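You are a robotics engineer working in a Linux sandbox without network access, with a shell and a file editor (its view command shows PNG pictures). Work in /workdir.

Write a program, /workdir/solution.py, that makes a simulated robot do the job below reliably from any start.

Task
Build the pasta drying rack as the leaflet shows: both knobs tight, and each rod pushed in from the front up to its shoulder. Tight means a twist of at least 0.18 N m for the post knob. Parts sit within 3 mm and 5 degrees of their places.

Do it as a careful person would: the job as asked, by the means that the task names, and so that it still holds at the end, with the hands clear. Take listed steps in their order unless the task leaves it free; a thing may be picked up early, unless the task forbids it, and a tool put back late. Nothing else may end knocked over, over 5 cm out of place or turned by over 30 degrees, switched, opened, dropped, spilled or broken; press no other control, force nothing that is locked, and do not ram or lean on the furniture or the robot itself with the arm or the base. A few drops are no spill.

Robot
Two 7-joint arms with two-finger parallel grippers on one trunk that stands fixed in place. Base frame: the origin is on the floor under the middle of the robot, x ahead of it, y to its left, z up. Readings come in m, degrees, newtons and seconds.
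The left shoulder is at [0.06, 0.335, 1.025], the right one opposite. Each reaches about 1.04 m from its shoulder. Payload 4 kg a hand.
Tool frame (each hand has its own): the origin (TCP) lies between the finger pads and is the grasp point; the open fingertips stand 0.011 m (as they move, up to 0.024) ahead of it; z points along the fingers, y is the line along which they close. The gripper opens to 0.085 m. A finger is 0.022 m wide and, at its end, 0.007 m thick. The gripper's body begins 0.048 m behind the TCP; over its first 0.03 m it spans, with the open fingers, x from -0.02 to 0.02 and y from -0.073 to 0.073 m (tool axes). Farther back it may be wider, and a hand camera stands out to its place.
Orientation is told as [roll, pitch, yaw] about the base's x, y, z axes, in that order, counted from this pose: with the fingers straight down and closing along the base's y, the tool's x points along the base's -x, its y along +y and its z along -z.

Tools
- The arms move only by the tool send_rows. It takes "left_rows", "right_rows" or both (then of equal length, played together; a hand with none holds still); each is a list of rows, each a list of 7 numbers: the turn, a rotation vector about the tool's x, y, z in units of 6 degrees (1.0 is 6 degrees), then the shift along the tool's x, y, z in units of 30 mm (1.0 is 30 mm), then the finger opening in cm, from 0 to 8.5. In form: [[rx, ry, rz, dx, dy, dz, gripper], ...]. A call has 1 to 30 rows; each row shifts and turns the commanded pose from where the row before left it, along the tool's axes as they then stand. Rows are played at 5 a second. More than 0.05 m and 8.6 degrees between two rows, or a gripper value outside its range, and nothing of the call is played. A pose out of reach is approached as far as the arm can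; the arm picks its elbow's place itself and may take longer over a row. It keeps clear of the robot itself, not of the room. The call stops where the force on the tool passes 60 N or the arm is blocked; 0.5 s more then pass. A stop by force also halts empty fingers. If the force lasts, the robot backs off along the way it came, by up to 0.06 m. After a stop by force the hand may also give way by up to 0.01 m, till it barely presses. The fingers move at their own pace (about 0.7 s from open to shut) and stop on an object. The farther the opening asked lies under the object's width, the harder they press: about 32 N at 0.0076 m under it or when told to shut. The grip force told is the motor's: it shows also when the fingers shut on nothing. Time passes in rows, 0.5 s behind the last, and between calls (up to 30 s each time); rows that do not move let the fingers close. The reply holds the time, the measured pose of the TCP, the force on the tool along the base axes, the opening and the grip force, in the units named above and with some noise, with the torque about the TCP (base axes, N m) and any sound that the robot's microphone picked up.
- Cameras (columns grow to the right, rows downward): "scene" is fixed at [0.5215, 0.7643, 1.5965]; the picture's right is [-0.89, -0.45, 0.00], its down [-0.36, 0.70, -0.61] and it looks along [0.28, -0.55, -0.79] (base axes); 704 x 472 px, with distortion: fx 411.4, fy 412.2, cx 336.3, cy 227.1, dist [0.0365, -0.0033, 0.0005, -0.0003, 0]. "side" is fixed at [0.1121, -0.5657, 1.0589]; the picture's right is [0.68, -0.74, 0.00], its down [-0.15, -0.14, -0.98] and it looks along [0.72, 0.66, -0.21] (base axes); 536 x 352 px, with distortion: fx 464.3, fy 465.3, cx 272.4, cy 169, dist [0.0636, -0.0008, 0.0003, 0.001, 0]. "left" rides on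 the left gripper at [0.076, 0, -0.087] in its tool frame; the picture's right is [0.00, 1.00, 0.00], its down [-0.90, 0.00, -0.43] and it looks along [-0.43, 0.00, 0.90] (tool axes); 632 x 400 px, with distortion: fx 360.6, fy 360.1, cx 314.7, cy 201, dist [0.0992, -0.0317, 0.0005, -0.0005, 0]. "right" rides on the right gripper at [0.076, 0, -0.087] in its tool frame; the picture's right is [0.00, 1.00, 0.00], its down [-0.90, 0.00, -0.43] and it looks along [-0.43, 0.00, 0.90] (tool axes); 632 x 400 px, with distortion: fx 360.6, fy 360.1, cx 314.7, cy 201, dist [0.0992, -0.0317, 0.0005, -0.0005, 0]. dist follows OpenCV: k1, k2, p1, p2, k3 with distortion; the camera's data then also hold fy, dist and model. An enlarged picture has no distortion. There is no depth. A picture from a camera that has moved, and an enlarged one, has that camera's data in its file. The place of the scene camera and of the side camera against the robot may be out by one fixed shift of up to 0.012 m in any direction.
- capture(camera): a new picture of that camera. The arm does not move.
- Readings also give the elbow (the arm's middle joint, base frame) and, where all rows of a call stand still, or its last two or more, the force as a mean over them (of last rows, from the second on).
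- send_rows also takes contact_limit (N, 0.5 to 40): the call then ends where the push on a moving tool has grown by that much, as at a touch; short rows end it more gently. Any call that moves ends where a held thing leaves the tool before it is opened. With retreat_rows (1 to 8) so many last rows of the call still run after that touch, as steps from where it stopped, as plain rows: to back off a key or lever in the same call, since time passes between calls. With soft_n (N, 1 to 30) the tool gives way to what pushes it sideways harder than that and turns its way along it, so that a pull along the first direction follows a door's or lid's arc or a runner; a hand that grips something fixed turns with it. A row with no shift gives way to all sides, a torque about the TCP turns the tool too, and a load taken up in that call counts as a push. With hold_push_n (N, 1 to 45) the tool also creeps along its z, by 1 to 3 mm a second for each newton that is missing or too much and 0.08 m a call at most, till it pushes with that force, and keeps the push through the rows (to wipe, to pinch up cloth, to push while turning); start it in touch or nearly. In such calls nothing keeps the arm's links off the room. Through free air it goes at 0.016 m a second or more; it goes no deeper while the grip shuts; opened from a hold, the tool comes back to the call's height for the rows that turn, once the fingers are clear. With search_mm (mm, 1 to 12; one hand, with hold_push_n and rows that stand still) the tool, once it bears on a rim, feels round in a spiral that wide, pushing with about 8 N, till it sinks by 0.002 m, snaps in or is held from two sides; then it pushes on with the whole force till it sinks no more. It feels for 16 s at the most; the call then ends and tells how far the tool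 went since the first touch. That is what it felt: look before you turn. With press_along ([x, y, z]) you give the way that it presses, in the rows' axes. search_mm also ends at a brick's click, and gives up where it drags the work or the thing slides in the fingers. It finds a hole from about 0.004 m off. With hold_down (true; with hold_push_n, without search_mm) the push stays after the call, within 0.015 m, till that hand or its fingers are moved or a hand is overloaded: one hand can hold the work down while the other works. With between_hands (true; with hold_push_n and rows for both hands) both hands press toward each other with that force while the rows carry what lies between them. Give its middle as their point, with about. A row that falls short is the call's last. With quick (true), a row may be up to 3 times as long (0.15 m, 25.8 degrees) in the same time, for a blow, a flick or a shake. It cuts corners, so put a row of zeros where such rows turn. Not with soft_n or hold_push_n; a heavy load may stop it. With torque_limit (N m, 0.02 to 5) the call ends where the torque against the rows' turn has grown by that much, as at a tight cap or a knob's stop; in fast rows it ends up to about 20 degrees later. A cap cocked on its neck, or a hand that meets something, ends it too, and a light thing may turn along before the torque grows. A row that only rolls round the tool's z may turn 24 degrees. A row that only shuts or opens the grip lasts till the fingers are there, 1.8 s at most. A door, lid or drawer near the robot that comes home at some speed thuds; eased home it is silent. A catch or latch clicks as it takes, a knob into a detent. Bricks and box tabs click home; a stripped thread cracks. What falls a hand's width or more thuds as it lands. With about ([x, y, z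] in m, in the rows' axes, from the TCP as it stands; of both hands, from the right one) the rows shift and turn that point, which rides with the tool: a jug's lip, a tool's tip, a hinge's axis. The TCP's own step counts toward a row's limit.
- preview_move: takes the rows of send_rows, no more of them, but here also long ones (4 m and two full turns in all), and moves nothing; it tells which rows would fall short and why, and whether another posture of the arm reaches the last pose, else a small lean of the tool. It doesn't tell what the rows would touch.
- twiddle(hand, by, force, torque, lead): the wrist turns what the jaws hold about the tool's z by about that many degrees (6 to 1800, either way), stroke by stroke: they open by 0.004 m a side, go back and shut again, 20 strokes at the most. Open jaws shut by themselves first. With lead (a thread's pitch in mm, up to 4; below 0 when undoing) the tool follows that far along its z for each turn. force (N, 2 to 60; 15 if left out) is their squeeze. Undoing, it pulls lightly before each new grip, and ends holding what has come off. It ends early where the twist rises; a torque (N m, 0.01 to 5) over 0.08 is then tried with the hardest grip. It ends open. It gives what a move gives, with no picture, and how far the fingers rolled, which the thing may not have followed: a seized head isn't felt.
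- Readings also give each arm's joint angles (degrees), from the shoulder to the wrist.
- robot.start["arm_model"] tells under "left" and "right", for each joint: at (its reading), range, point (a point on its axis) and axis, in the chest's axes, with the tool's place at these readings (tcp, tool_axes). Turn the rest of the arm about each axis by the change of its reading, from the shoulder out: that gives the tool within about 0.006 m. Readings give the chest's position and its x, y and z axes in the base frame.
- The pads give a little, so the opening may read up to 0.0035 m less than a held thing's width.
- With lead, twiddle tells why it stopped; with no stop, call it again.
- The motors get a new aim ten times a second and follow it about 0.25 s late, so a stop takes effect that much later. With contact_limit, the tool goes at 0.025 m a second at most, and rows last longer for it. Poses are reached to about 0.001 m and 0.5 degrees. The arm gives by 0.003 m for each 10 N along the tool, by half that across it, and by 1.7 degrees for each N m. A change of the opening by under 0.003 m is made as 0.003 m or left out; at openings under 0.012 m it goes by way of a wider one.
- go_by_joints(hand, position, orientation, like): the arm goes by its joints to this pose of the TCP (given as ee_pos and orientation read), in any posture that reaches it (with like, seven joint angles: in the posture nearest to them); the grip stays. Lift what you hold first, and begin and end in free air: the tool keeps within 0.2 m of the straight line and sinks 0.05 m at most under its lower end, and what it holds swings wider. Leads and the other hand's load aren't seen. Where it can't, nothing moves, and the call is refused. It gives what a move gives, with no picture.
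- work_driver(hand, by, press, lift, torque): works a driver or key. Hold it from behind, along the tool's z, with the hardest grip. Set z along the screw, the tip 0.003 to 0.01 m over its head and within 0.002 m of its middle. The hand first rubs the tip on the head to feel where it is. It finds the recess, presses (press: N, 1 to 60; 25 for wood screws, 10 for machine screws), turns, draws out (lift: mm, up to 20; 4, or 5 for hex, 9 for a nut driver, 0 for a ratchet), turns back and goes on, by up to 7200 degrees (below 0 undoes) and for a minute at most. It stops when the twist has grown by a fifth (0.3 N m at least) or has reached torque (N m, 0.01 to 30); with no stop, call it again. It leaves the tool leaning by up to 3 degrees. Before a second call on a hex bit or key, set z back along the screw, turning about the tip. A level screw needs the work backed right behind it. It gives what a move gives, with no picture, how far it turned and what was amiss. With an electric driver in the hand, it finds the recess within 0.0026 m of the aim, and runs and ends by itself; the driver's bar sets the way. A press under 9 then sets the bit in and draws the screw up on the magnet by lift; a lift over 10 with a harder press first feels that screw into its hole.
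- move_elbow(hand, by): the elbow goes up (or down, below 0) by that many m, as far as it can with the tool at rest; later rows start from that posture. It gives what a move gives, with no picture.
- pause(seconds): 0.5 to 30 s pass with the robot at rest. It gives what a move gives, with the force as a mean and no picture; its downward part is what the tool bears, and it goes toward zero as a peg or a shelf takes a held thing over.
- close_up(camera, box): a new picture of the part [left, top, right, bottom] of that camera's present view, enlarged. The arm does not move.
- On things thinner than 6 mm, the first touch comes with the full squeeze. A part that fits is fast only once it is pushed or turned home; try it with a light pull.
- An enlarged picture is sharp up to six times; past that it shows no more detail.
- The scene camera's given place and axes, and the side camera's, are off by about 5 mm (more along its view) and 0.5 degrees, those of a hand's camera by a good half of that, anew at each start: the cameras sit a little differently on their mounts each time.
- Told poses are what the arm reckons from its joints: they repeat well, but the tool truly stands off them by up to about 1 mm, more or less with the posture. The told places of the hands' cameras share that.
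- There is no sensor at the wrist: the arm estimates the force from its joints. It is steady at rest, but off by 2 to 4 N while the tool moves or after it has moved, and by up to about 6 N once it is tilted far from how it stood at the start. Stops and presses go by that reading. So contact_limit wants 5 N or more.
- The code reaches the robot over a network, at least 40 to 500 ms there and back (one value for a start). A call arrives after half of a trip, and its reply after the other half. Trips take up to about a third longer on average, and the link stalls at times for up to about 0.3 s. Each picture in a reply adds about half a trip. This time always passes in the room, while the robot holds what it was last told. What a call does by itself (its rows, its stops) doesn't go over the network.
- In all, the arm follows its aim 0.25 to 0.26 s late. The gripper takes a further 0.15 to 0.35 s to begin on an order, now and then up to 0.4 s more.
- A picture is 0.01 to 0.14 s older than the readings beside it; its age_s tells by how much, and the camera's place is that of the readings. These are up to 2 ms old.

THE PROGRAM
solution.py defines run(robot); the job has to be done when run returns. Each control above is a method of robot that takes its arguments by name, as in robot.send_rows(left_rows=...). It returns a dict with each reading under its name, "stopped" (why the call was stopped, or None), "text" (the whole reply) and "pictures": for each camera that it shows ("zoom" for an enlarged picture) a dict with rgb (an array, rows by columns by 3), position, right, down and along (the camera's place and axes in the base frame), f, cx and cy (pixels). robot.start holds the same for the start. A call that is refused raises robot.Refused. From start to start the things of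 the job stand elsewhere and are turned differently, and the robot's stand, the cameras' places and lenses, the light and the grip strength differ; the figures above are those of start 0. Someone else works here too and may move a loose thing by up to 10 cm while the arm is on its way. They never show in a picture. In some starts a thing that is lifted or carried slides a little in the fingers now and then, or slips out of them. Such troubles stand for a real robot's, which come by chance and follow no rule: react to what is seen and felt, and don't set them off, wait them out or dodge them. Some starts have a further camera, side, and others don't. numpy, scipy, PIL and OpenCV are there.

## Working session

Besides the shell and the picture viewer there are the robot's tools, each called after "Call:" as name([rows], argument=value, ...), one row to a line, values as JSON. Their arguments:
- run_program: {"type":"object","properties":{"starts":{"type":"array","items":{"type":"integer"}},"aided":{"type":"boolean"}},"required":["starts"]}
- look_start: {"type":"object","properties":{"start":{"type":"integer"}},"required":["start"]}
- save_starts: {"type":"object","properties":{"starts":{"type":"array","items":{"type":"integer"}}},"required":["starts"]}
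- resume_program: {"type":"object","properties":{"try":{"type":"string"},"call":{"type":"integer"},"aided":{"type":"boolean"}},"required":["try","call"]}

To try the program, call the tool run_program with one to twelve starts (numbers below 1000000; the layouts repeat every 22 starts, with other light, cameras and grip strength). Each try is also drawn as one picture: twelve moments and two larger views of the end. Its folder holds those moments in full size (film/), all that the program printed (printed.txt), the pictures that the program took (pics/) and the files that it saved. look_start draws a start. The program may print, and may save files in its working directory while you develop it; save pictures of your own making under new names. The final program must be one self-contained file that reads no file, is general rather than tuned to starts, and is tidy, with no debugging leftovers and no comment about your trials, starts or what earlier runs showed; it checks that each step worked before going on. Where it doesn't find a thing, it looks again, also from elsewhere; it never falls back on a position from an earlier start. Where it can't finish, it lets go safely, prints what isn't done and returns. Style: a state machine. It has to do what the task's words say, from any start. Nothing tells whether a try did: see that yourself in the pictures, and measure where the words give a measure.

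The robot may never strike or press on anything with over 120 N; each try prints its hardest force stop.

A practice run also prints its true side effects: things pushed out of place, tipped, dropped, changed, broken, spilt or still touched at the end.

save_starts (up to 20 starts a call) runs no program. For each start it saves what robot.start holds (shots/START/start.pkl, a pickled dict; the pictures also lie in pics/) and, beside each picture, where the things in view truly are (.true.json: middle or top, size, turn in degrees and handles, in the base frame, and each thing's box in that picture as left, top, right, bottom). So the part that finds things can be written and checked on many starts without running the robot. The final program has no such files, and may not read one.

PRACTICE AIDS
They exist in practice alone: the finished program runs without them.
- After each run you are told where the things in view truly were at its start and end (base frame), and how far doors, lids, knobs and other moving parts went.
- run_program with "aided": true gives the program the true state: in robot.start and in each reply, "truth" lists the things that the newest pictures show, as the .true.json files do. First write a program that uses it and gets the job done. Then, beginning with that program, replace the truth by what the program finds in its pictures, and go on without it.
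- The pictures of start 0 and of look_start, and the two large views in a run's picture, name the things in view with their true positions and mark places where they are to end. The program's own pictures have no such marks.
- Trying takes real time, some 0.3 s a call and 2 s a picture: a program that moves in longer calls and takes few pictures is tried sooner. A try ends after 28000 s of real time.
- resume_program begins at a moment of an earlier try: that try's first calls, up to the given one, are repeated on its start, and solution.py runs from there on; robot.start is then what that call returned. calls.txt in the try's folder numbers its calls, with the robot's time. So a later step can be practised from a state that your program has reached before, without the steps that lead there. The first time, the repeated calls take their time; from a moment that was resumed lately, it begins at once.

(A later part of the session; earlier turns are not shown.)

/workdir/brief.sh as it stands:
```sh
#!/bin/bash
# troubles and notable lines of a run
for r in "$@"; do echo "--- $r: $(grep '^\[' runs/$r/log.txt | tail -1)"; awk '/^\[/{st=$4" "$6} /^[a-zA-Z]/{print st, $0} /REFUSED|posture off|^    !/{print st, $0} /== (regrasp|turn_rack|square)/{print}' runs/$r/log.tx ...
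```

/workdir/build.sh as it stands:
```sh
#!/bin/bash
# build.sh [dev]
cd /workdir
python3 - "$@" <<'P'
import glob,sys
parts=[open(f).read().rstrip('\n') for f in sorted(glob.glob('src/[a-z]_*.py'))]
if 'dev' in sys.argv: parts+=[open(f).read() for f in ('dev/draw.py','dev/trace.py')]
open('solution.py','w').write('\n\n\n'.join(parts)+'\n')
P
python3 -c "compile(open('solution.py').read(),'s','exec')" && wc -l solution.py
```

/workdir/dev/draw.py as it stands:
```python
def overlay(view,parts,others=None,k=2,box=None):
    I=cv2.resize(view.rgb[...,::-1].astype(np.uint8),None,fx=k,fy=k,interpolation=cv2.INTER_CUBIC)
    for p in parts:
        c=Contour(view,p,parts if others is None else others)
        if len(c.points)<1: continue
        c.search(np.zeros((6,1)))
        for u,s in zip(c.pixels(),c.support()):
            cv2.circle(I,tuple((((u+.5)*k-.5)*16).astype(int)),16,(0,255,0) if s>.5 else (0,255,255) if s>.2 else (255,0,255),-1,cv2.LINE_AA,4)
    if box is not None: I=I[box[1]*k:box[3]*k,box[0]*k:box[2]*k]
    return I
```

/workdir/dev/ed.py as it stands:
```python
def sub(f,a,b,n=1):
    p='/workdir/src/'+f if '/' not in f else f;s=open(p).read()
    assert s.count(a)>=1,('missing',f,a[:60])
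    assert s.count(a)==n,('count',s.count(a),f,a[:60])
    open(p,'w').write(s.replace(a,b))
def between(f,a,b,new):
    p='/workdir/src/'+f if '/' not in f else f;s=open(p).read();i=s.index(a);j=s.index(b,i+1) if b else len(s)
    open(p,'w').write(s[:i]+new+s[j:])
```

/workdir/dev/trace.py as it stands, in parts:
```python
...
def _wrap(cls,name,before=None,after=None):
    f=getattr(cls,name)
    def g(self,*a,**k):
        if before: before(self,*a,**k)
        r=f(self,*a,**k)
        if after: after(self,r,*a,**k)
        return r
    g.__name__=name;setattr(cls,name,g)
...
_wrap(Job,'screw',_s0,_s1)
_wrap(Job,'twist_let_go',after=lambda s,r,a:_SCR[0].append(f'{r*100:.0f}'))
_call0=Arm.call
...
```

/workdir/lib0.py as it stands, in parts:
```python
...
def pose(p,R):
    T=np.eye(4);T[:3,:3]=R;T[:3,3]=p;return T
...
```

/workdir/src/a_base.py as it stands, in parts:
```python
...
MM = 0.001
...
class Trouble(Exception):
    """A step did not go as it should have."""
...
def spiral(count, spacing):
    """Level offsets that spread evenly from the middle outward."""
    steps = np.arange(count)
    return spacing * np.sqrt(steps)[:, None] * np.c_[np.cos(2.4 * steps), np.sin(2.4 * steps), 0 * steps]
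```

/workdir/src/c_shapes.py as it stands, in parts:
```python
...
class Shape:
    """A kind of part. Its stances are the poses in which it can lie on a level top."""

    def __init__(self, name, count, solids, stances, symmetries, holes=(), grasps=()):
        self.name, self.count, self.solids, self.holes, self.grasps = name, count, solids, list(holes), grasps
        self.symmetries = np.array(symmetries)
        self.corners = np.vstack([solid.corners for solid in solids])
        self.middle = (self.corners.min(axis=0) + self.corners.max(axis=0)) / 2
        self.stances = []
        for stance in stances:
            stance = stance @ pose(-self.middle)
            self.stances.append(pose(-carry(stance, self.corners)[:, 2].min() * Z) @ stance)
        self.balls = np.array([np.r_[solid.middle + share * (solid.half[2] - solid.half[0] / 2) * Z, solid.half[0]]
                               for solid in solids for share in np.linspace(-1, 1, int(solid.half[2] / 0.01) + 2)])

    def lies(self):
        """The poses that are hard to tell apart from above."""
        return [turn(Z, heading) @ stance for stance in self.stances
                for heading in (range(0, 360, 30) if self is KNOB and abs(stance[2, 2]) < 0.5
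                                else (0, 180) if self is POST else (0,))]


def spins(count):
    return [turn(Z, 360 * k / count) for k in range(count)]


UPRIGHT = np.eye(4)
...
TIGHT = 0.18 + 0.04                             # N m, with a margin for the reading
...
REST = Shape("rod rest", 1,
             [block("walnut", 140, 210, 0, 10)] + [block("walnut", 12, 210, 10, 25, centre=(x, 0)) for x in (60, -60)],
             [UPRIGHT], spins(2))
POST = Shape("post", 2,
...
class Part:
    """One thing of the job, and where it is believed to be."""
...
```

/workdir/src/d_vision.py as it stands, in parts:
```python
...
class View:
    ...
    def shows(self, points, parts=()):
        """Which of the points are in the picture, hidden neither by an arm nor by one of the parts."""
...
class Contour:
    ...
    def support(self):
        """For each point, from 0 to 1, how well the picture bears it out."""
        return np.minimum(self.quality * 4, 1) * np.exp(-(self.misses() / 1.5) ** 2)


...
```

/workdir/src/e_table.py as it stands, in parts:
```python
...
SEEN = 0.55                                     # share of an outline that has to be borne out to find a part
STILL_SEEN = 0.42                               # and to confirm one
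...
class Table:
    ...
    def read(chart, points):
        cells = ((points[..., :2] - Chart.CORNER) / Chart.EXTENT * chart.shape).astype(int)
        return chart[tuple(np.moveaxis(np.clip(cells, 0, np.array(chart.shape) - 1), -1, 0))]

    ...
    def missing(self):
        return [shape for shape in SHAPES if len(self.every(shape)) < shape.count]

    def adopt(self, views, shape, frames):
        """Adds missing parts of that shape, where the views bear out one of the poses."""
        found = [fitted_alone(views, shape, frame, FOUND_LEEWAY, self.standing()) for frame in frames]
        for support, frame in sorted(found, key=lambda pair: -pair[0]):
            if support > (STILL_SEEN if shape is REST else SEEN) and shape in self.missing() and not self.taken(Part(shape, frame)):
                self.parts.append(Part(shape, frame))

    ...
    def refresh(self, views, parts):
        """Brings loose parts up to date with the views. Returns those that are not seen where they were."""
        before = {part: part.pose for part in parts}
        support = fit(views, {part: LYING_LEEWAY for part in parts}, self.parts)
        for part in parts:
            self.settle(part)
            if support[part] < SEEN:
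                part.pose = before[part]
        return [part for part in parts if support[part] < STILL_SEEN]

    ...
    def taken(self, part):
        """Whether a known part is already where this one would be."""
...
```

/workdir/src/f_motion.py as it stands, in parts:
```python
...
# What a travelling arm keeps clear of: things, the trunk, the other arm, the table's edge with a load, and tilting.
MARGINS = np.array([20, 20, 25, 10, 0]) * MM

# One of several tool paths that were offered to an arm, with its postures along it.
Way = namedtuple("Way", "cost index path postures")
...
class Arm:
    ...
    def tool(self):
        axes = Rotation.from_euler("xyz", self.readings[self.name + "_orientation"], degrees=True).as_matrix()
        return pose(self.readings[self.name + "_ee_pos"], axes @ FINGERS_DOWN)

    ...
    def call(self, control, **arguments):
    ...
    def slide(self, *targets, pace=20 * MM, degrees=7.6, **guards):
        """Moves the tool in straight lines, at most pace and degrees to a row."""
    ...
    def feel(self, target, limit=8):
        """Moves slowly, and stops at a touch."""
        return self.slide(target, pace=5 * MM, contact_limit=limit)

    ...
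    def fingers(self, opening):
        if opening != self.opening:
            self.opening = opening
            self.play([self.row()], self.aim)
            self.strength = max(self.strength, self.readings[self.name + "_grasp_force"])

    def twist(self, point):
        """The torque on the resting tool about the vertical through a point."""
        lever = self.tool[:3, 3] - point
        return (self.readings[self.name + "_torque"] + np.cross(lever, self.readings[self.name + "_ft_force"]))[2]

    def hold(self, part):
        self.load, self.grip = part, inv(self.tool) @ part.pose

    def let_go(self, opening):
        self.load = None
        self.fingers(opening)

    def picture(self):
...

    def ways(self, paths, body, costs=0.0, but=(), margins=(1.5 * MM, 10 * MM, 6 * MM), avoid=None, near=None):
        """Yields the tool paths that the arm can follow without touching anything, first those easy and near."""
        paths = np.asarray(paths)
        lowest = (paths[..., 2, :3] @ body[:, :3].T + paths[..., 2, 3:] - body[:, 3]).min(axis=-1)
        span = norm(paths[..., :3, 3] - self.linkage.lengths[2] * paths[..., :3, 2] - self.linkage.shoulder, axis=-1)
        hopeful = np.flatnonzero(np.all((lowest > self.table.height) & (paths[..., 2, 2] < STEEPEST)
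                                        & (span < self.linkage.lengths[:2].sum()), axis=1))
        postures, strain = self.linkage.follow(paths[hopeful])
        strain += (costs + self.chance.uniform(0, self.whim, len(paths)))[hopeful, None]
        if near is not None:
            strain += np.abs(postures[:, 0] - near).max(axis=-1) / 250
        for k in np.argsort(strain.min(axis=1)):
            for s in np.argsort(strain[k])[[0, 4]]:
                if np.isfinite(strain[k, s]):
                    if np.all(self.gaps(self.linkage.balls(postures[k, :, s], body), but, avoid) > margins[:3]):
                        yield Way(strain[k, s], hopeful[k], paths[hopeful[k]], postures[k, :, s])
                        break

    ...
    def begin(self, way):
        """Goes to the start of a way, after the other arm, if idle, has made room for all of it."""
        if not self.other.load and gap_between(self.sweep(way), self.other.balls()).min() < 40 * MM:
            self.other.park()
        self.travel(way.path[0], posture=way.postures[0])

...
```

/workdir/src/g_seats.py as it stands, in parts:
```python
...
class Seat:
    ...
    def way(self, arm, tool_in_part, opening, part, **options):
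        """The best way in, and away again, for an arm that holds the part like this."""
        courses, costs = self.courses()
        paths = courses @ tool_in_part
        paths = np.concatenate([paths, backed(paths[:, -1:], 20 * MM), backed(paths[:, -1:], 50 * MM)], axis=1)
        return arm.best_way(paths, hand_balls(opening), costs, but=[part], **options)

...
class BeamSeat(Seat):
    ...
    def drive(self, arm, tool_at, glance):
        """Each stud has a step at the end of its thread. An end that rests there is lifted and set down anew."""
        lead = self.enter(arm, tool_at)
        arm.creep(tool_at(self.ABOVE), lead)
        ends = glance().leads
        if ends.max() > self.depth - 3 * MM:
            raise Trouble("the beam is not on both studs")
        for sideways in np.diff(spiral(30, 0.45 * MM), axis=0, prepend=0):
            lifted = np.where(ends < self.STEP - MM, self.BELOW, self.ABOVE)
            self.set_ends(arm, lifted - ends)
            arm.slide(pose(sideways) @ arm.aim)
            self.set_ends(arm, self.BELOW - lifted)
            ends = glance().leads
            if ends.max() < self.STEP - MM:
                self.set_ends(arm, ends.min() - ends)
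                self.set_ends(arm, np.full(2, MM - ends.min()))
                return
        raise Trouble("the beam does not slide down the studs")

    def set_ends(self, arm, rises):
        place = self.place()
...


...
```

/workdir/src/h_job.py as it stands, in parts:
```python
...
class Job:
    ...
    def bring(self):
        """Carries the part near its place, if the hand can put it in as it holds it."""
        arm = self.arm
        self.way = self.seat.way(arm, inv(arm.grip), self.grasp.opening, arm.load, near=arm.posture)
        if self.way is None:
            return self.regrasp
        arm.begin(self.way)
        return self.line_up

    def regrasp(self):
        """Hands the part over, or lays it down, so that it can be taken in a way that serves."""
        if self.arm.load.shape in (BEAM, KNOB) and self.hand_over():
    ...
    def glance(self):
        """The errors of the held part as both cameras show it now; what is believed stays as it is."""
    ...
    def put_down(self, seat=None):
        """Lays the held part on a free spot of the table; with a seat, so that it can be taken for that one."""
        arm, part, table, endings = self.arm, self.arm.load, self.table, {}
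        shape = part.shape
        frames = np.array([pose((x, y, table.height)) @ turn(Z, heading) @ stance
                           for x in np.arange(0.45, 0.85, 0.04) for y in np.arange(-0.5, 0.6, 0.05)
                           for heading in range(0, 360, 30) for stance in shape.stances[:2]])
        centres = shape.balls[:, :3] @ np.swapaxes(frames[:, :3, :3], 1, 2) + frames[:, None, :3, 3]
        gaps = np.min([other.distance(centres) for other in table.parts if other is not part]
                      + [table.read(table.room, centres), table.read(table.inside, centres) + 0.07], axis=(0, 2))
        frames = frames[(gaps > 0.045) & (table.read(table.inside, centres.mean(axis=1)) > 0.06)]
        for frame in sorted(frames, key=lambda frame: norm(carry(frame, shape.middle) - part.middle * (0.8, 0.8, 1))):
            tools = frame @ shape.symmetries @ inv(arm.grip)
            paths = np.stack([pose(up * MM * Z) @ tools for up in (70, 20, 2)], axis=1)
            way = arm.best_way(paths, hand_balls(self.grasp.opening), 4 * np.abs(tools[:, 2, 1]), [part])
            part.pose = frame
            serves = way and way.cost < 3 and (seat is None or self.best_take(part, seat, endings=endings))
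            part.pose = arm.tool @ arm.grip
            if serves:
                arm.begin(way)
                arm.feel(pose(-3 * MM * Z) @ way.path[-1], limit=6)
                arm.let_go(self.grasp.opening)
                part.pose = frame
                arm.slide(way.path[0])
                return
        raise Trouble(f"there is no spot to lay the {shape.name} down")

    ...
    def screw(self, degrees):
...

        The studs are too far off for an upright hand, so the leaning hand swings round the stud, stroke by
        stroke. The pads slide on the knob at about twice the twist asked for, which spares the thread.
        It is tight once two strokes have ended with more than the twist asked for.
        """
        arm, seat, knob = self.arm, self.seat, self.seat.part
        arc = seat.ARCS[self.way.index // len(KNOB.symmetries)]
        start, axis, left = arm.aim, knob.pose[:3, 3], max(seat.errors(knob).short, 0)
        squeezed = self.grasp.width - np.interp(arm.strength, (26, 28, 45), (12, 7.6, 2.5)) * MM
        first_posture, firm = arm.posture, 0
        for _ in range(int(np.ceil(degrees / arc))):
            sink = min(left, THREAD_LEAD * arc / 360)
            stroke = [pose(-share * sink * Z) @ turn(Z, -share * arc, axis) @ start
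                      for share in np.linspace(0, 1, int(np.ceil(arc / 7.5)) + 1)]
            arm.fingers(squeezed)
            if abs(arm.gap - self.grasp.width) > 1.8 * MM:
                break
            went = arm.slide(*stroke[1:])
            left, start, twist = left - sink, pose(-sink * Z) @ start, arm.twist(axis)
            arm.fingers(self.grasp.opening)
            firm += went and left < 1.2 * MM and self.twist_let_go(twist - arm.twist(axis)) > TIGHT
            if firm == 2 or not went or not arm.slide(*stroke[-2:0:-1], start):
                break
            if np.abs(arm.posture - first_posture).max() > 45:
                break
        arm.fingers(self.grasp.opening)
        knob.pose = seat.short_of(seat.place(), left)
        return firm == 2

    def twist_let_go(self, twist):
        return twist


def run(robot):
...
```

```bash
cd /workdir && cat dev/ed.py && cat > /tmp/e1.py <<'E'
exec(open('/workdir/dev/ed.py').read())
H='src/h_job.py';G='src/g_seats.py';T='src/e_table.py';F='src/f_motion.py'
sub(H,'''        arm = self.arm
        self.way = self.seat.way(arm, inv(arm.grip), self.grasp.opening, arm.load, near=arm.posture)
        if self.way is None:
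            return self.regrasp
        arm.begin(self.way)
        return self.line_up
''','''        arm = self.arm
        for opening, margins in ((self.grasp.opening, CLOSE), (self.grasp.width + 7 * MM, CLOSE / 3)):
            self.way = self.seat.way(arm, inv(arm.grip), opening, arm.load, margins=margins, near=arm.posture)
            if self.way:
                self.grasp = self.grasp._replace(opening=opening)
                arm.begin(self.way)
                return self.line_up
        return self.regrasp
''')
sub(F,'''MARGINS = np.array([20, 20, 25, 10, 0]) * MM
''','''MARGINS = np.array([20, 20, 25, 10, 0]) * MM
CLOSE = np.array([1.5, 10, 6]) * MM             # the first three of them for an arm at work
''')
sub(F,'margins=(1.5 * MM, 10 * MM, 6 * MM)','margins=CLOSE')
sub(H,'''            paths = np.stack([pose(up * MM * Z) @ tools for up in (70, 20, 2)], axis=1)
''','''            paths = np.stack([pose(up * MM * Z) @ tools for up in (70, 20, 7)], axis=1)
''')
sub(H,'''arm.feel(pose(-3 * MM * Z) @ way.path[-1], limit=6)''','''arm.feel(pose(-8 * MM * Z) @ way.path[-1], limit=6)''')
sub(H,'''        squeezed = self.grasp.width - np.interp(arm.strength, (26, 28, 45), (12, 7.6, 2.5)) * MM
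''','''        squeezed = self.grasp.width - np.interp(max(arm.strength, arm.other.strength), (36, 38, 45), (12, 7.6, 5)) * MM
''')
sub(H,'''            if abs(arm.gap - self.grasp.width) > 1.8 * MM:
''','''            if not squeezed + 1.2 * MM < arm.gap < self.grasp.width + 3 * MM:
''')
sub(H,'''            left, start, twist = left - sink, pose(-sink * Z) @ start, arm.twist(axis)
            arm.fingers(self.grasp.opening)
            firm += went and left < 1.2 * MM and self.twist_let_go(twist - arm.twist(axis)) > TIGHT
''','''            left, start = left - sink, pose(-sink * Z) @ start
            if went and left < 1.2 * MM:
                firm += arm.twist_let_go(axis, self.grasp.opening) > TIGHT
            arm.fingers(self.grasp.opening)
''')
sub(H,'''
    def twist_let_go(self, twist):
        return twist
''','')
sub(F,'''    def twist(self, point):
        """The torque on the resting tool about the vertical through a point."""
        lever = self.tool[:3, 3] - point
        return (self.readings[self.name + "_torque"] + np.cross(lever, self.readings[self.name + "_ft_force"]))[2]
''','''    def twist(self, point):
        """The torque on the resting tool about the vertical through a point."""
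        self.call("pause", seconds=0.5)
        lever = self.tool[:3, 3] - point
        return (self.readings[self.name + "_torque"] + np.cross(lever, self.readings[self.name + "_ft_force"]))[2]

    def twist_let_go(self, point, opening):
        """Opens the fingers, and tells by how much the twist has fallen; the reading's offset drops out of that."""
        held = self.twist(point)
        self.fingers(opening)
        return held - self.twist(point)
''')
sub('dev/trace.py',"_wrap(Job,'twist_let_go',after=lambda s,r,a:","_wrap(Arm,'twist_let_go',after=lambda s,r,*a:")
between(G,'''        ends = glance().leads
        if ends.max() > self.depth - 3 * MM:''','''        raise Trouble("the beam does not slide down the studs")''','''        for sideways in np.diff(spiral(30, 0.45 * MM), axis=0):
            ends = glance().leads
            if ends.max() > self.depth - 3 * MM:
                raise Trouble("the beam is not on both studs")
            self.set_ends(arm, self.BELOW - ends)
            ends = glance().leads
            caught = ends > self.STEP - MM
            if not caught.any():
                self.set_ends(arm, ends.min() - ends)
                self.set_ends(arm, np.full(2, MM - ends.min()))
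                return
            self.set_ends(arm, caught * (self.ABOVE - self.BELOW - MM))
            arm.slide(pose(sideways) @ arm.aim)
''')
sub(T,'''            if support > (STILL_SEEN if shape is REST else SEEN) and shape in self.missing() and not self.taken(Part(shape, frame)):
''','''            if support > SEEN * shape.contrast and shape in self.missing() and not self.taken(Part(shape, frame)):
''')
sub(T,'''if support[part] < STILL_SEEN]''','''if support[part] < STILL_SEEN * part.shape.contrast ** 3]''')
sub('src/c_shapes.py','''holes=(), grasps=()):
''','''holes=(), grasps=(), contrast=1.0):
''')
sub('src/c_shapes.py','''        self.symmetries = np.array(symmetries)
''','''        self.symmetries, self.contrast = np.array(symmetries), contrast
''')
sub('src/c_shapes.py','''for x in (60, -60)],
             [UPRIGHT], spins(2))''','''for x in (60, -60)],
             [UPRIGHT], spins(2), contrast=0.7)''')
E
python3 /tmp/e1.py; sed -n '/class BeamSeat/,/class KnobSeat/p' src/g_seats.py | tail -32
```

```text
def sub(f,a,b,n=1):
    p='/workdir/src/'+f if '/' not in f else f;s=open(p).read()
    assert s.count(a)>=1,('missing',f,a[:60])
    assert s.count(a)==n,('count',s.count(a),f,a[:60])
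    open(p,'w').write(s.replace(a,b))
def between(f,a,b,new):
    p='/workdir/src/'+f if '/' not in f else f;s=open(p).read();i=s.index(a);j=s.index(b,i+1) if b else len(s)
    open(p,'w').write(s[:i]+new+s[j:])
    def at_rest(self, part):
        frame = super().at_rest(part)
        left = unit(frame[:3, 2] * (1, 1, 0))
        return pose(frame[:3, 3], np.column_stack([Z, np.cross(left, Z), left]))

    def drive(self, arm, tool_at, glance):
        """Each stud has a step at the end of its thread. An end that rests there is lifted and set down anew."""
        lead = self.enter(arm, tool_at)
        arm.creep(tool_at(self.ABOVE), lead)
        for sideways in np.diff(spiral(30, 0.45 * MM), axis=0):
            ends = glance().leads
            if ends.max() > self.depth - 3 * MM:
                raise Trouble("the beam is not on both studs")
            self.set_ends(arm, self.BELOW - ends)
            ends = glance().leads
            caught = ends > self.STEP - MM
            if not caught.any():
                self.set_ends(arm, ends.min() - ends)
                self.set_ends(arm, np.full(2, MM - ends.min()))
                return
            self.set_ends(arm, caught * (self.ABOVE - self.BELOW - MM))
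            arm.slide(pose(sideways) @ arm.aim)
        raise Trouble("the beam does not slide down the studs")

    def set_ends(self, arm, rises):
        place = self.place()
        tilt = np.degrees((rises[0] - rises[1]) / np.ptp(self.leads[:, 2]))
        arm.slide(pose(rises.mean() * Z) @ turn(place[:3, 1], tilt, arm.load.middle) @ arm.aim,
                  pace=2 * MM, degrees=0.5, contact_limit=8)


class KnobSeat(Seat):
```

```bash
cd /workdir && python3 - <<'E'
exec(open('/workdir/dev/ed.py').read())
sub('e_table.py','part.shape.contrast ** 3','part.shape.contrast')
sub('c_shapes.py','contrast=0.7','contrast=0.4')
sub('c_shapes.py','''    """A kind of part. Its stances are the poses in which it can lie on a level top."""''','''    """A kind of part. Stances are its poses on a level top; contrast is how well its outline shows."""''')
E
cat dev/sim.py | head -70; cat simall.sh
```

```text
# kinematic dry run of the state machine with perfect vision
exec(open('/workdir/dev/common.py').read())
import builtins,types,warnings;warnings.simplefilter('ignore',UserWarning)
BACK=[1.28,1.25,1.19,1.2,1.2,1.18,1.18,1.14,1.15,1.22,1.18,1.15,1.17,1.23,1.25,1.2,1.18,1.17,1.28,1.12,1.21,1.22]
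class Fake:
    class Refused(Exception): pass
    def __init__(s,n):
        s.start=pickle.load(open(f'/workdir/shots/{n}/start.pkl','rb'));S=s.start
        s.K={h:Linkage(S['arm_model'][h],pose(S['chest position'],np.array(S['chest axes']).T)) for h in('left','right')}
        s.q={h:np.array(S[h+'_joint angles']) for h in s.K};s.g={h:.085 for h in s.K};s.width={h:0 for h in s.K};s.t=0;s.calls=s.pics=0;s.job=None
        S.update(s.reply())
    def reply(s,text=''):
        r=dict(stopped=None,text=text,time_s=s.t);s.calls+=1
        for h in s.K:
            T=s.K[h].forward(s.q[h])[0]
            r.update({h+'_ee_pos':T[:3,3],h+'_orientation':Rotation.from_matrix(T[:3,:3]@FINGERS_DOWN).as_euler('xyz',degrees=True),h+'_joint angles':s.q[h],h+'_finger_gap':s.g[h],h+'_grasp_force':32,h+'_torque':[0,0,.4*(s.g[h]<.03 and s.job is not None and s.turned>2100)],h+'_ft_force':[0,0,0]})
        return r
    turned=0
    def pause(s,seconds): s.t+=seconds;return s.reply()
    def go_by_joints(s,hand,position,orientation,like):
        s.t+=np.abs(s.q[hand]-like).max()/20+1;s.q[hand]=np.array(like);return s.reply()
    def send_rows(s,**k):
        h='left' if 'left_rows' in k else 'right';K=s.K[h];q=s.q[h].copy();T=K.forward(q)[0];text='';Q=[]
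        for r in k[h+'_rows']:
            T=T@pose(np.array(r[3:6])*.03,Rotation.from_rotvec(np.array(r[:3])*6,degrees=True).as_matrix());s.g[h]=max(r[6]/100,s.width[h]);s.t+=.2
            if abs(s.g[h]-.0293)<1e-5: s.turned+=norm(r[:3])*6
            for _ in range(12):
                F=K.forward(q+np.r_[np.zeros((1,7)),np.eye(7)*.01])[0];e=difference(T,F[0])
                if norm(e)<1e-4: break
                J=np.c_[F[1:,:3,3]-F[0,:3,3],Rotation.from_matrix(F[1:,:3,:3]@F[0,:3,:3].T).as_rotvec()].T/np.radians(.01)
                d=np.degrees(J.T@np.linalg.solve(J@J.T+1e-4*np.eye(6),e));q=np.clip(q+d/max(1,np.abs(d).max()/10),*K.limits)
            else: text='out of reach'
            Q.append(q)
        if text: print('   OUT OF REACH',h,q.round())
        a=s.job.arms[h=='right'];c,ra=K.balls(np.array(Q),hand_balls(s.g[h])[-9:]);g=a.gaps((c,ra),[a.load],a.other.balls()).min(0)
        if g.min()<0: print('   HIT',h,g*1000,s.job.seat and s.job.seat.name)
        s.q[h]=q;s.t+=.8;return s.reply(text)
def truth_table(job,n):
    t=job.table;t.height=.74;G=Chart([]).grid;b=BACK[n];foot=None
    for o in TRUTH[n]:
        c,y=np.array(o['centre']),o['yaw'];N=o['name']
        sh,R={'pasta rack foot':(FOOT,turn(Z,y+90)),'rack post':(POST,turn(Z,y+90)@LYING),'cross beam':(BEAM,turn(Z,y)@LYING),'drying rod':(ROD,turn(Z,y+90)@LYING),'post knob':(KNOB,np.eye(4)),'rod rest':(REST,turn(Z,y+90))}.get(N,(None,None))
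        if sh: t.parts.append(Part(sh,pose(c)@R@pose(-sh.middle)));t.settle(t.parts[-1])
    fy=t.every(FOOT)[0].middle[1]
    t.inside=np.minimum(np.minimum(G[...,0]-(b-.76),b-G[...,0]),np.minimum(G[...,1]+.66-fy*.8,.75+fy*.8-G[...,1]))
    x0=max(b-.3,carry(t.every(FOOT)[0].pose,FOOT.corners)[:,0].max()+.01)
    t.room=ndimage.distance_transform_edt(~((G[...,0]>b)|(G[...,0]>x0)&(np.abs(G[...,1]-fy-.03)<.25)))*.003
def survey(self):
    truth_table(self,LAYOUT[0]);TWEAK[0](self)
    for a in self.arms: a.park()
    foot=self.table.every(FOOT)[0]
    foot.pose = foot.like(turn(Z, np.degrees(np.arctan2(foot.middle[1], foot.middle[0])) / 2));self.seats=seats_of(foot);return self.choose
LAYOUT=[0];TWEAK=[lambda j:0]
Job.survey=survey
def picture(self): self.robot.pics+=1;return types.SimpleNamespace(pose=self.tool@CAMERA)
Arm.picture=picture
def fit(views,leeways,others,mounts=False):
    j=J[0]
    for s in j.seats:
        if s.part in leeways and s.shape is not KNOB and s.part is not j.arm.load: s.part.pose=s.part.like(s.place())
    return {p:1. for p in leeways}
Job.find_load=lambda s,v:None
Job.take_stock=lambda s:s.look_around(LOOKOUTS)
J=[None];LOG=[]
def wrap(cls,name,pre):
    f=getattr(cls,name)
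    def g(s,*a,**k): pre(s,*a,**k);return f(s,*a,**k)
    g.__name__=name;setattr(cls,name,g)
def _co(s,p,t,path): t.arm.robot.width[t.arm.name]=t.grasp.width;t.arm.robot.turned=0;LOG.append(f'{p.shape.name[0]}{t.arm.name[0].upper()}{t.cost:.1f}')
wrap(Job,'close_on',_co)
#!/bin/bash
cd /workdir; export OMP_NUM_THREADS=1 OPENBLAS_NUM_THREADS=1
printf '%s\n' "$@" | xargs -P2 -I{} sh -c 'timeout 250 python3 dev/sim.py {} > /tmp/sim_{}.txt 2>&1'
for n in "$@"; do cat /tmp/sim_$n.txt; done | sed -E 's/(\([0-9]+\)) \1( \1)*/\1/g' | cut -c1-200
```

```bash
cd /workdir && ./simall.sh 0 5 14 3 && ./build.sh dev
```

```text
== 0: 1329s 709 calls 159 pics cpu 13 pL1.4 pL2.1 bL0.5 hand_over bR1.9 kR5.5 (40) kL3.9 (90) rR2.1 rR2.0 rR2.0 rR2.0 rR2.0 rL1.9 put_down rR2.3
== 5: 1176s 572 calls 155 pics cpu 17 pL1.8 pL1.6 bL0.9 kL4.4 (60) kL3.3 (120) rR1.8 ! ! rR1.4 rR1.4 rR1.6 rR1.6 rR1.8
== 14: 1240s 618 calls 157 pics cpu 25 pL1.8 pL1.3 bL0.2 hand_over bR1.7 kR4.2 (60) kL4.1 (90) rL1.7 rL1.7 rR1.6 rL1.7 ! ! ! ! ! ! rR1.7 rL1.7 ! ! ! ! ! !
== 3: 1172s 564 calls 157 pics cpu 27 pL1.2 ! ! ! ! ! ! ! ! ! pL1.8 bL0.0 hand_over bR2.0 kR3.5 (90) kL3.5 (90) rR2.0 rR1.5 rR1.2 ! ! ! rR1.1 rR1.1 rR1.1
1939 solution.py
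```

Call:
run_program(starts=[36,26,37,25])

```text
start 36: the program ran to its end; ended at 1236 s after 656 calls; force stops 0; side effects: none; picture: runs/033_start36/film.png
truly, at the start (base frame, m): pasta rack foot middle [0.848, 0.056, 0.755], turned -82.0 degrees; rack post middle [0.745, 0.371, 0.752], turned -92.0 degrees; rack post middle [0.684, 0.443, 0.752], turned -91.0 degrees; cross beam middle [0.744, 0.296, 0.754], turned 0.0 degrees; drying rod middle [0.703, -0.221, 0.764], turned -127.0 degrees; drying rod middle [0.681, -0.25, 0.764], turned -127.0 degrees; drying rod middle [0.659, -0.278, 0.764], turned -127.0 degrees; drying rod middle [0.637, -0.307, 0.764], turned -127.0 degrees; drying rod middle [0.615, -0.335, 0.764], turned -127.0 degrees; drying rod middle [0.593, -0.364, 0.764], turned -127.0 degrees; post knob middle [0.575, 0.213, 0.757], turned 112.0 degrees; post knob middle [0.721, 0.137, 0.757], turned -105.0 degrees; rod rest middle [0.645, -0.289, 0.752], turned -127.0 degrees
truly, at the end (base frame, m): pasta rack foot middle [0.848, 0.056, 0.755], turned -82.0 degrees; rack post middle [0.868, -0.082, 0.873], turned -84.0 degrees; rack post middle [0.827, 0.194, 0.874], turned -85.0 degrees; cross beam middle [0.847, 0.057, 0.974], turned -81.0 degrees; drying rod middle [0.703, -0.221, 0.764], turned -127.0 degrees; drying rod middle [0.681, -0.25, 0.764], turned -127.0 degrees; drying rod middle [0.659, -0.278, 0.764], turned -127.0 degrees; drying rod middle [0.637, -0.307, 0.764], turned -127.0 degrees; drying rod middle [0.615, -0.335, 0.764], turned -127.0 degrees; drying rod middle [0.593, -0.364, 0.764], turned -127.0 degrees; post knob middle [0.827, 0.194, 1.008], turned 168.0 degrees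; post knob middle [0.868, -0.082, 1.005], turned -145.0 degrees; rod rest middle [0.645, -0.289, 0.752], turned -127.0 degrees

start 26: the program ran to its end; ended at 2267 s after 1072 calls; force stops 0; side effects: none; picture: runs/033_start26/film.png
truly, at the start (base frame, m): pasta rack foot middle [0.662, 0.013, 0.755], turned 17.0 degrees; rack post middle [0.606, 0.414, 0.752], turned -90.0 degrees; rack post middle [0.621, 0.499, 0.752], turned -91.0 degrees; cross beam middle [0.626, 0.339, 0.754], turned 6.0 degrees; drying rod middle [0.629, -0.129, 0.764], turned -91.0 degrees; drying rod middle [0.628, -0.165, 0.764], turned -91.0 degrees; drying rod middle [0.627, -0.201, 0.764], turned -91.0 degrees; drying rod middle [0.627, -0.237, 0.764], turned -91.0 degrees; drying rod middle [0.626, -0.273, 0.764], turned -91.0 degrees; drying rod middle [0.621, -0.377, 0.747], turned 74.0 degrees; post knob middle [0.492, 0.206, 0.757], turned -167.0 degrees; post knob middle [0.713, 0.27, 0.757], turned -147.0 degrees; rod rest middle [0.622, -0.218, 0.752], turned -91.0 degrees
truly, at the end (base frame, m): pasta rack foot middle [0.662, 0.013, 0.755], turned 17.0 degrees; rack post middle [0.796, 0.054, 0.873], turned -166.0 degrees; rack post middle [0.529, -0.029, 0.873], turned -166.0 degrees; cross beam middle [0.663, 0.013, 0.974], turned 18.0 degrees; drying rod middle [0.759, 0.039, 0.974], turned -160.0 degrees; drying rod middle [0.721, 0.027, 0.974], turned -161.0 degrees; drying rod middle [0.683, 0.014, 0.974], turned -162.0 degrees; drying rod middle [0.645, 0.002, 0.974], turned -160.0 degrees; drying rod middle [0.607, -0.01, 0.974], turned -147.0 degrees; drying rod middle [0.569, -0.022, 0.974], turned -162.0 degrees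; post knob middle [0.529, -0.029, 1.005], turned 59.0 degrees; post knob middle [0.796, 0.054, 1.005], turned 124.0 degrees

start 37: the program ran to its end; ended at 2633 s after 1349 calls; force stops 0; side effects: none; picture: runs/033_start37/film.png
truly, at the start (base frame, m): pasta rack foot middle [0.753, 0.115, 0.755], turned 72.0 degrees; rack post middle [0.694, 0.414, 0.752], turned -87.0 degrees; rack post middle [0.69, 0.481, 0.752], turned -90.0 degrees; cross beam middle [0.498, 0.149, 0.754], turned 90.0 degrees; drying rod middle [0.619, -0.103, 0.747], turned 85.0 degrees; drying rod middle [0.641, -0.171, 0.764], turned -90.0 degrees; drying rod middle [0.665, -0.208, 0.764], turned -90.0 degrees; drying rod middle [0.665, -0.244, 0.764], turned -90.0 degrees; drying rod middle [0.665, -0.28, 0.764], turned -90.0 degrees; drying rod middle [0.674, -0.367, 0.747], turned -81.0 degrees; post knob middle [0.603, 0.253, 0.757], turned 100.0 degrees; post knob middle [0.562, 0.128, 0.757], turned -42.0 degrees; rod rest middle [0.66, -0.225, 0.752], turned -90.0 degrees
truly, at the end (base frame, m): pasta rack foot middle [0.753, 0.115, 0.755], turned 72.0 degrees; rack post middle [0.71, -0.018, 0.874], turned -111.0 degrees; rack post middle [0.797, 0.248, 0.874], turned -111.0 degrees; cross beam middle [0.753, 0.116, 0.974], turned 72.0 degrees; drying rod middle [0.727, 0.019, 0.974], turned -106.0 degrees; drying rod middle [0.789, 0.209, 0.974], turned -109.0 degrees; drying rod middle [0.776, 0.171, 0.974], turned -106.0 degrees; drying rod middle [0.764, 0.133, 0.974], turned -108.0 degrees; drying rod middle [0.751, 0.095, 0.974], turned -105.0 degrees; drying rod middle [0.74, 0.058, 0.974], turned -106.0 degrees; post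 knob middle [0.797, 0.248, 1.006], turned 21.0 degrees; post knob middle [0.711, -0.018, 1.006], turned -124.0 degrees

start 25: the program ran to its end; ended at 1835 s after 999 calls; force stops 0; side effects: none; picture: runs/033_start25/film.png
truly, at the start (base frame, m): pasta rack foot middle [0.761, 0.127, 0.755], turned 96.0 degrees; rack post middle [0.651, 0.389, 0.752], turned -90.0 degrees; rack post middle [0.726, 0.505, 0.752], turned -119.0 degrees; cross beam middle [0.665, 0.335, 0.754], turned 0.0 degrees; drying rod middle [0.512, -0.085, 0.748], turned 56.0 degrees; drying rod middle [0.624, -0.187, 0.764], turned -71.0 degrees; drying rod middle [0.635, -0.221, 0.764], turned -71.0 degrees; drying rod middle [0.647, -0.255, 0.764], turned -71.0 degrees; drying rod middle [0.659, -0.289, 0.764], turned -71.0 degrees; drying rod middle [0.671, -0.323, 0.764], turned -71.0 degrees; post knob middle [0.583, 0.193, 0.757], turned -147.0 degrees; post knob middle [0.605, 0.071, 0.757], turned -163.0 degrees; rod rest middle [0.636, -0.239, 0.752], turned -71.0 degrees
truly, at the end (base frame, m): pasta rack foot middle [0.761, 0.127, 0.755], turned 96.0 degrees; rack post middle [0.777, -0.013, 0.873], turned -87.0 degrees; rack post middle [0.746, 0.266, 0.873], turned -87.0 degrees; cross beam middle [0.761, 0.127, 0.974], turned -84.0 degrees; drying rod middle [0.754, 0.227, 0.974], turned -81.0 degrees; drying rod middle [0.759, 0.187, 0.974], turned -82.0 degrees; drying rod middle [0.763, 0.147, 0.974], turned -81.0 degrees; drying rod middle [0.768, 0.108, 0.974], turned -83.0 degrees; drying rod middle [0.772, 0.068, 0.974], turned -82.0 degrees; drying rod middle [0.777, 0.027, 0.974], turned -83.0 degrees; post knob middle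 [0.746, 0.266, 1.005], turned -169.0 degrees; post knob middle [0.777, -0.013, 1.005], turned 127.0 degrees
```

```bash
cd /workdir && ./brief.sh 033_start36 033_start26 033_start37 033_start25; for r in 36 26 37 25; do echo $r; grep -h "twists" runs/033_start$r/log.txt | tr '\n' ' ' | sed 's/ *twists//g'; echo; done
```

```text
--- 033_start36: [1220s cpu 49] #74 call 652 == finish left knob
[234s cpu 28] #16 call 112 == regrasp beam
#19 141     ! right send_rows ['stopped in row 8 (right hand): the force on the tool changed by as much as was asked; the commanded pose now l'] [0.8,
#21 154 beam: the beam does not sit in its place
#74 652 Not done: left knob, rod 1, rod 2, rod 3, rod 4, rod 5, rod 6.
--- 033_start26: [2254s cpu 175] #118 call 1070 == finish 
#8 96 right post: the post is no longer where it was
#11 130 right post: the post has slipped out of the left hand
#51 476 right knob: the knob is not seen before its place
#54 493 right knob: the knob is not seen before its place
#57 507 right knob: the knob is not seen before its place
#64 587 right knob: the knob is not over the stud
#68 608 right knob: the knob is not over the stud
#118 1070 The rack is built.
--- 033_start37: [2627s cpu 125] #141 call 1348 == finish 
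#21 160     REFUSED gaps [300.5 436.5] 300 [  4.  59. -46.  67.  -4.  46.  86.] [   9.   32.  -15.   53.  -13.   79. -128.]
#21 160 right knob: go_by_joints was refused: it found no way there; nothing moved
#23 162     REFUSED gaps [300.5 436.5] 300 [  4.  59. -46.  67.  -4.  46.  86.] [   9.   32.  -15.   53.  -13.   79. -128.]
#23 162 right knob: go_by_joints was refused: it found no way there; nothing moved
#25 163 right knob: the right arm finds no free way
#33 249 right knob: the knob is not over the stud
#51 450 left knob: the knob is not over the stud
#83 836 rod 1: the rod does not sit in its place
#97 959     ! right send_rows ['stopped in row 5 (right hand): the force on the tool changed by as much as was asked; the commanded pose now l'] [-0.9
#99 974 rod 3: the rod does not sit in its place
#101 1007     ! left send_rows ['stopped in row 4 (left hand): the force on the tool changed by as much as was asked; the commanded pose now li'] [1.4
#103 1016 rod 3: the rod does not sit in its place
#105 1049     ! left send_rows ['stopped in row 4 (left hand): the force on the tool changed by as much as was asked; the commanded pose now li'] [-0.
#107 1058 rod 3: the rod does not sit in its place
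#109 1094     ! left send_rows ['stopped in row 3 (left hand): the force on the tool changed by as much as was asked; the commanded pose now li'] [-0.
[2340s cpu 109] #126 call 1208 == regrasp rod 6
#135 1279 rod 1: the rod does not sit in its place
#141 1348 The rack is built.
--- 033_start25: [1824s cpu 87] #99 call 997 == finish 
#4 51     REFUSED gaps [36.1 48.5] 21 [ 26.  35. -50.  64. -59. -17.  90.] [  69.   32.  -23.   66. -123.  -62.   90.]
#4 51     REFUSED gaps [136.9  60.8] 50 [  83.   38.   11.   45. -106.  -35.   51.] [  78.   76.   31.   51. -138.  -79.   22.]
#4 51     REFUSED gaps [136.9  58.2] 58 [  83.   38.   11.   45. -106.  -35.   51.] [  78.   62.   10.   45. -109.  -64.   28.]
[273s cpu 39] #16 call 122 == regrasp beam
#16 122 beam: the beam has slipped out of the left hand
[346s cpu 46] #20 call 163 == regrasp beam
#43 488 left knob: the knob is not over the stud
#47 504 left knob: the knob is not over the stud
#99 997 The rack is built.
36
 [25.1N] [25.4N] [25.4N] 1 3 -1 -6 4 6 2 17 -3 28 17 42 [25.5N] [25.5N] [25.5N] [25.5N] [25.5N] [25.5N] [25.5N] [25.5N] [25.5N] [25.5N] [25.5N] [25.5N] [25.5N] [25.5N] [25.5N] 
26
 [36.3N] [36.4N] [36.4N] [36.4N] [36.4N] [36.4N] -8 -20 [36.4N] 8 15 [36.4N] 0 19 42 [36.4N] 31 -2 36 [36.4N] [35.6N] [36.4N] 17 29 9 9 [36.2N] 19 32 16 31 
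37
 [23.7N] [24.0N] [24.0N] 7 2 0 -0 -0 -1 12 26 67 [24.0N] [24.0N] [24.0N] [24.1N] [24.5N] [24.5N] [24.5N] 6 -18 -13 22 [24.5N] 9 13 9 14 [24.5N] 18 23 10 [24.5N] 10 40 10 [24.5N] 34 27 
25
 [24.0N] [24.0N] [24.0N] -16 -13 7 -1 -0 6 20 -4 42 [24.5N] 24 13 6 14 35 [24.4N] [24.4N] [24.4N] -5 12 7 -2 0 10 [24.4N] -1 4 -3 2 2 -7 -5 9 4 24 [24.4N] 24 33 
```

```bash
cd /workdir && grep -n "pick left knob" -A62 runs/033_start36/log.txt | cut -c1-150 | grep -v "twists\|^[0-9]*-\[.*verify"; sed -n '1,3p' runs/033_start36/calls.txt | cut -c1-200
```

```text
129:[868s cpu 43] #41 call 477 == pick left knob
130-    begin left cost 0.63 idx 17 [  33.   58.  -12.   77.   56.   85. -143.] [574.2 207.6 846.1]
131-    fit42 knob 0.79/0.9
132-    take left cost 4.14 at [ 6.1  0.  29.8] z [-8.2  0.  -5.7] open 47
133-    gap 0.0297 24.6
134-    load43 0.68 [-2.9  0.2  4.6] [-0.  -1.4 -0. ]
135-[886s cpu 44] #42 call 486 == bring left knob
136-    begin left cost 3.16 idx 44 [  9.  62. -68.  47. 112.  93. -86.] [ 821.5  189.  1078.5]
137-[896s cpu 44] #43 call 490 == line_up left knob
138-    load44 0.74 [ 2.3  0.3 -1.6] [-0. -0. -0.]
139-    fit45 knob 0.74 [-0.3  0.  -0.1] [ 0.2  0.1 -0. ] | beam 0.96 [0.  0.3 0.1] [0. 0. 0.]
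140-[916s cpu 45] #44 call 501 == insert left knob
141-    fit46 knob 0.69 [0.4 0.3 0.7] [ 0.  -0.1 -0. ] | beam 0.95 [-0.8  0.5  0.1] [-0.  0.  0.]
142-    glance [7.3 1.1 0. ]
143-[920s cpu 45] #45 call 507 == release left knob
144-    screwed (720,) False [ 32.2  52.3  10.1  53.4  51.3  58.9 -88. ]
147-    fit47 knob 0.80 [-0.9 -0.1  0.8] [-0.3  0.6  0.1] | beam 0.89 [-0.3  0.4  0.1] [-0. -0.  0.]
148-[932s cpu 45] #47 call 514 == tighten left knob
149-    begin left cost 2.86 idx 43 [ -3.  58. -73.  64. 108.  82. -84.] [ 822.3  192.5 1073.9]
150-    screwed (900,) False [ 35.7  45.   23.2  69.8  41.3  34.1 -76.3]
153-    fit48 knob 0.83 [-0.8 -0.6  0. ] [-0.   0.4  0. ] | beam 0.93 [-0.3  0.1  0.1] [-0. -0.  0.]
154-[952s cpu 45] #49 call 524 == tighten left knob
155-    begin left cost 2.86 idx 43 [ -3.  58. -73.  64. 108.  82. -84.] [ 822.   192.6 1074. ]
156-    screwed (900,) False [ 35.9  44.8  23.5  70.1  40.8  33.6 -75.8]
159-    fit49 knob 0.82 [-0.3 -1.1  0. ] [0.  0.2 0. ] | beam 0.91 [-0.  -0.3  0.1] [-0. -0.  0.]
160-[972s cpu 46] #51 call 534 == tighten left knob
161-    begin left cost 2.86 idx 43 [ -3.  58. -73.  64. 108.  82. -84.] [ 821.9  192.2 1074. ]
162-    screwed (900,) False [ 35.5  44.8  22.9  70.2  41.4  33.6 -76. ]
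165-    fit50 knob 0.83 [-0.5 -0.6  0.1] [-0.1  0.5  0.1] | beam 0.92 [-0.1  0.1  0.1] [ 0. -0. -0.]
166-[993s cpu 46] #53 call 544 == tighten left knob
167-    begin left cost 2.86 idx 43 [ -3.  58. -73.  64. 108.  82. -84.] [ 821.9  192.3 1074.1]
168-    screwed (900,) False [ 35.4  44.8  22.2  70.1  42.7  34.2 -77.1]
171-    fit51 knob 0.81 [-0.3 -0.6 -0. ] [0.1 0.5 0.1] | beam 0.91 [0. 0. 0.] [-0.  -0.   0.1]
172-[1014s cpu 46] #55 call 554 == tighten left knob
173-    begin left cost 2.86 idx 43 [ -3.  58. -73.  64. 108.  82. -84.] [ 821.7  192.3 1074.1]
174-    screwed (900,) False [ 35.2  44.9  21.9  69.9  42.9  34.6 -77.7]
177-    fit52 knob 0.82 [-0.3 -0.7 -0.1] [0.2 0.2 0.2] | beam 0.91 [-0.3 -0.   0. ] [-0.  -0.  -0.1]
178-[1034s cpu 47] #57 call 564 == tighten left knob
179-    begin left cost 2.86 idx 43 [ -3.  58. -73.  64. 108.  82. -84.] [ 821.5  192.4 1074.1]
180-    screwed (900,) False [ 35.2  44.9  22.   69.9  42.5  34.5 -76.7]
183-    fit53 knob 0.81 [-0.  -0.9 -0.1] [-0.   0.2 -0. ] | beam 0.93 [ 0.  -0.2  0. ] [-0. -0. -0.]
184-[1055s cpu 47] #59 call 574 == tighten left knob
185-    begin left cost 2.86 idx 43 [ -3.  58. -73.  64. 108.  82. -84.] [ 821.6  192.2 1074.2]
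186-    screwed (900,) False [ 35.   44.9  21.3  70.2  44.4  34.3 -78.2]
189-    fit54 knob 0.80 [-0.2 -0.6  0.2] [0.  0.3 0. ] | beam 0.91 [-0.1  0.1  0.1] [ 0.  -0.   0.1]
190-[1076s cpu 47] #61 call 584 == tighten left knob
191-    begin left cost 2.86 idx 43 [ -3.  58. -73.  64. 108.  82. -84.] [ 821.3  192.2 1074.2]
1 7.0 s go_by_joints
2 15.0 s go_by_joints
3 15.2 s capture
```

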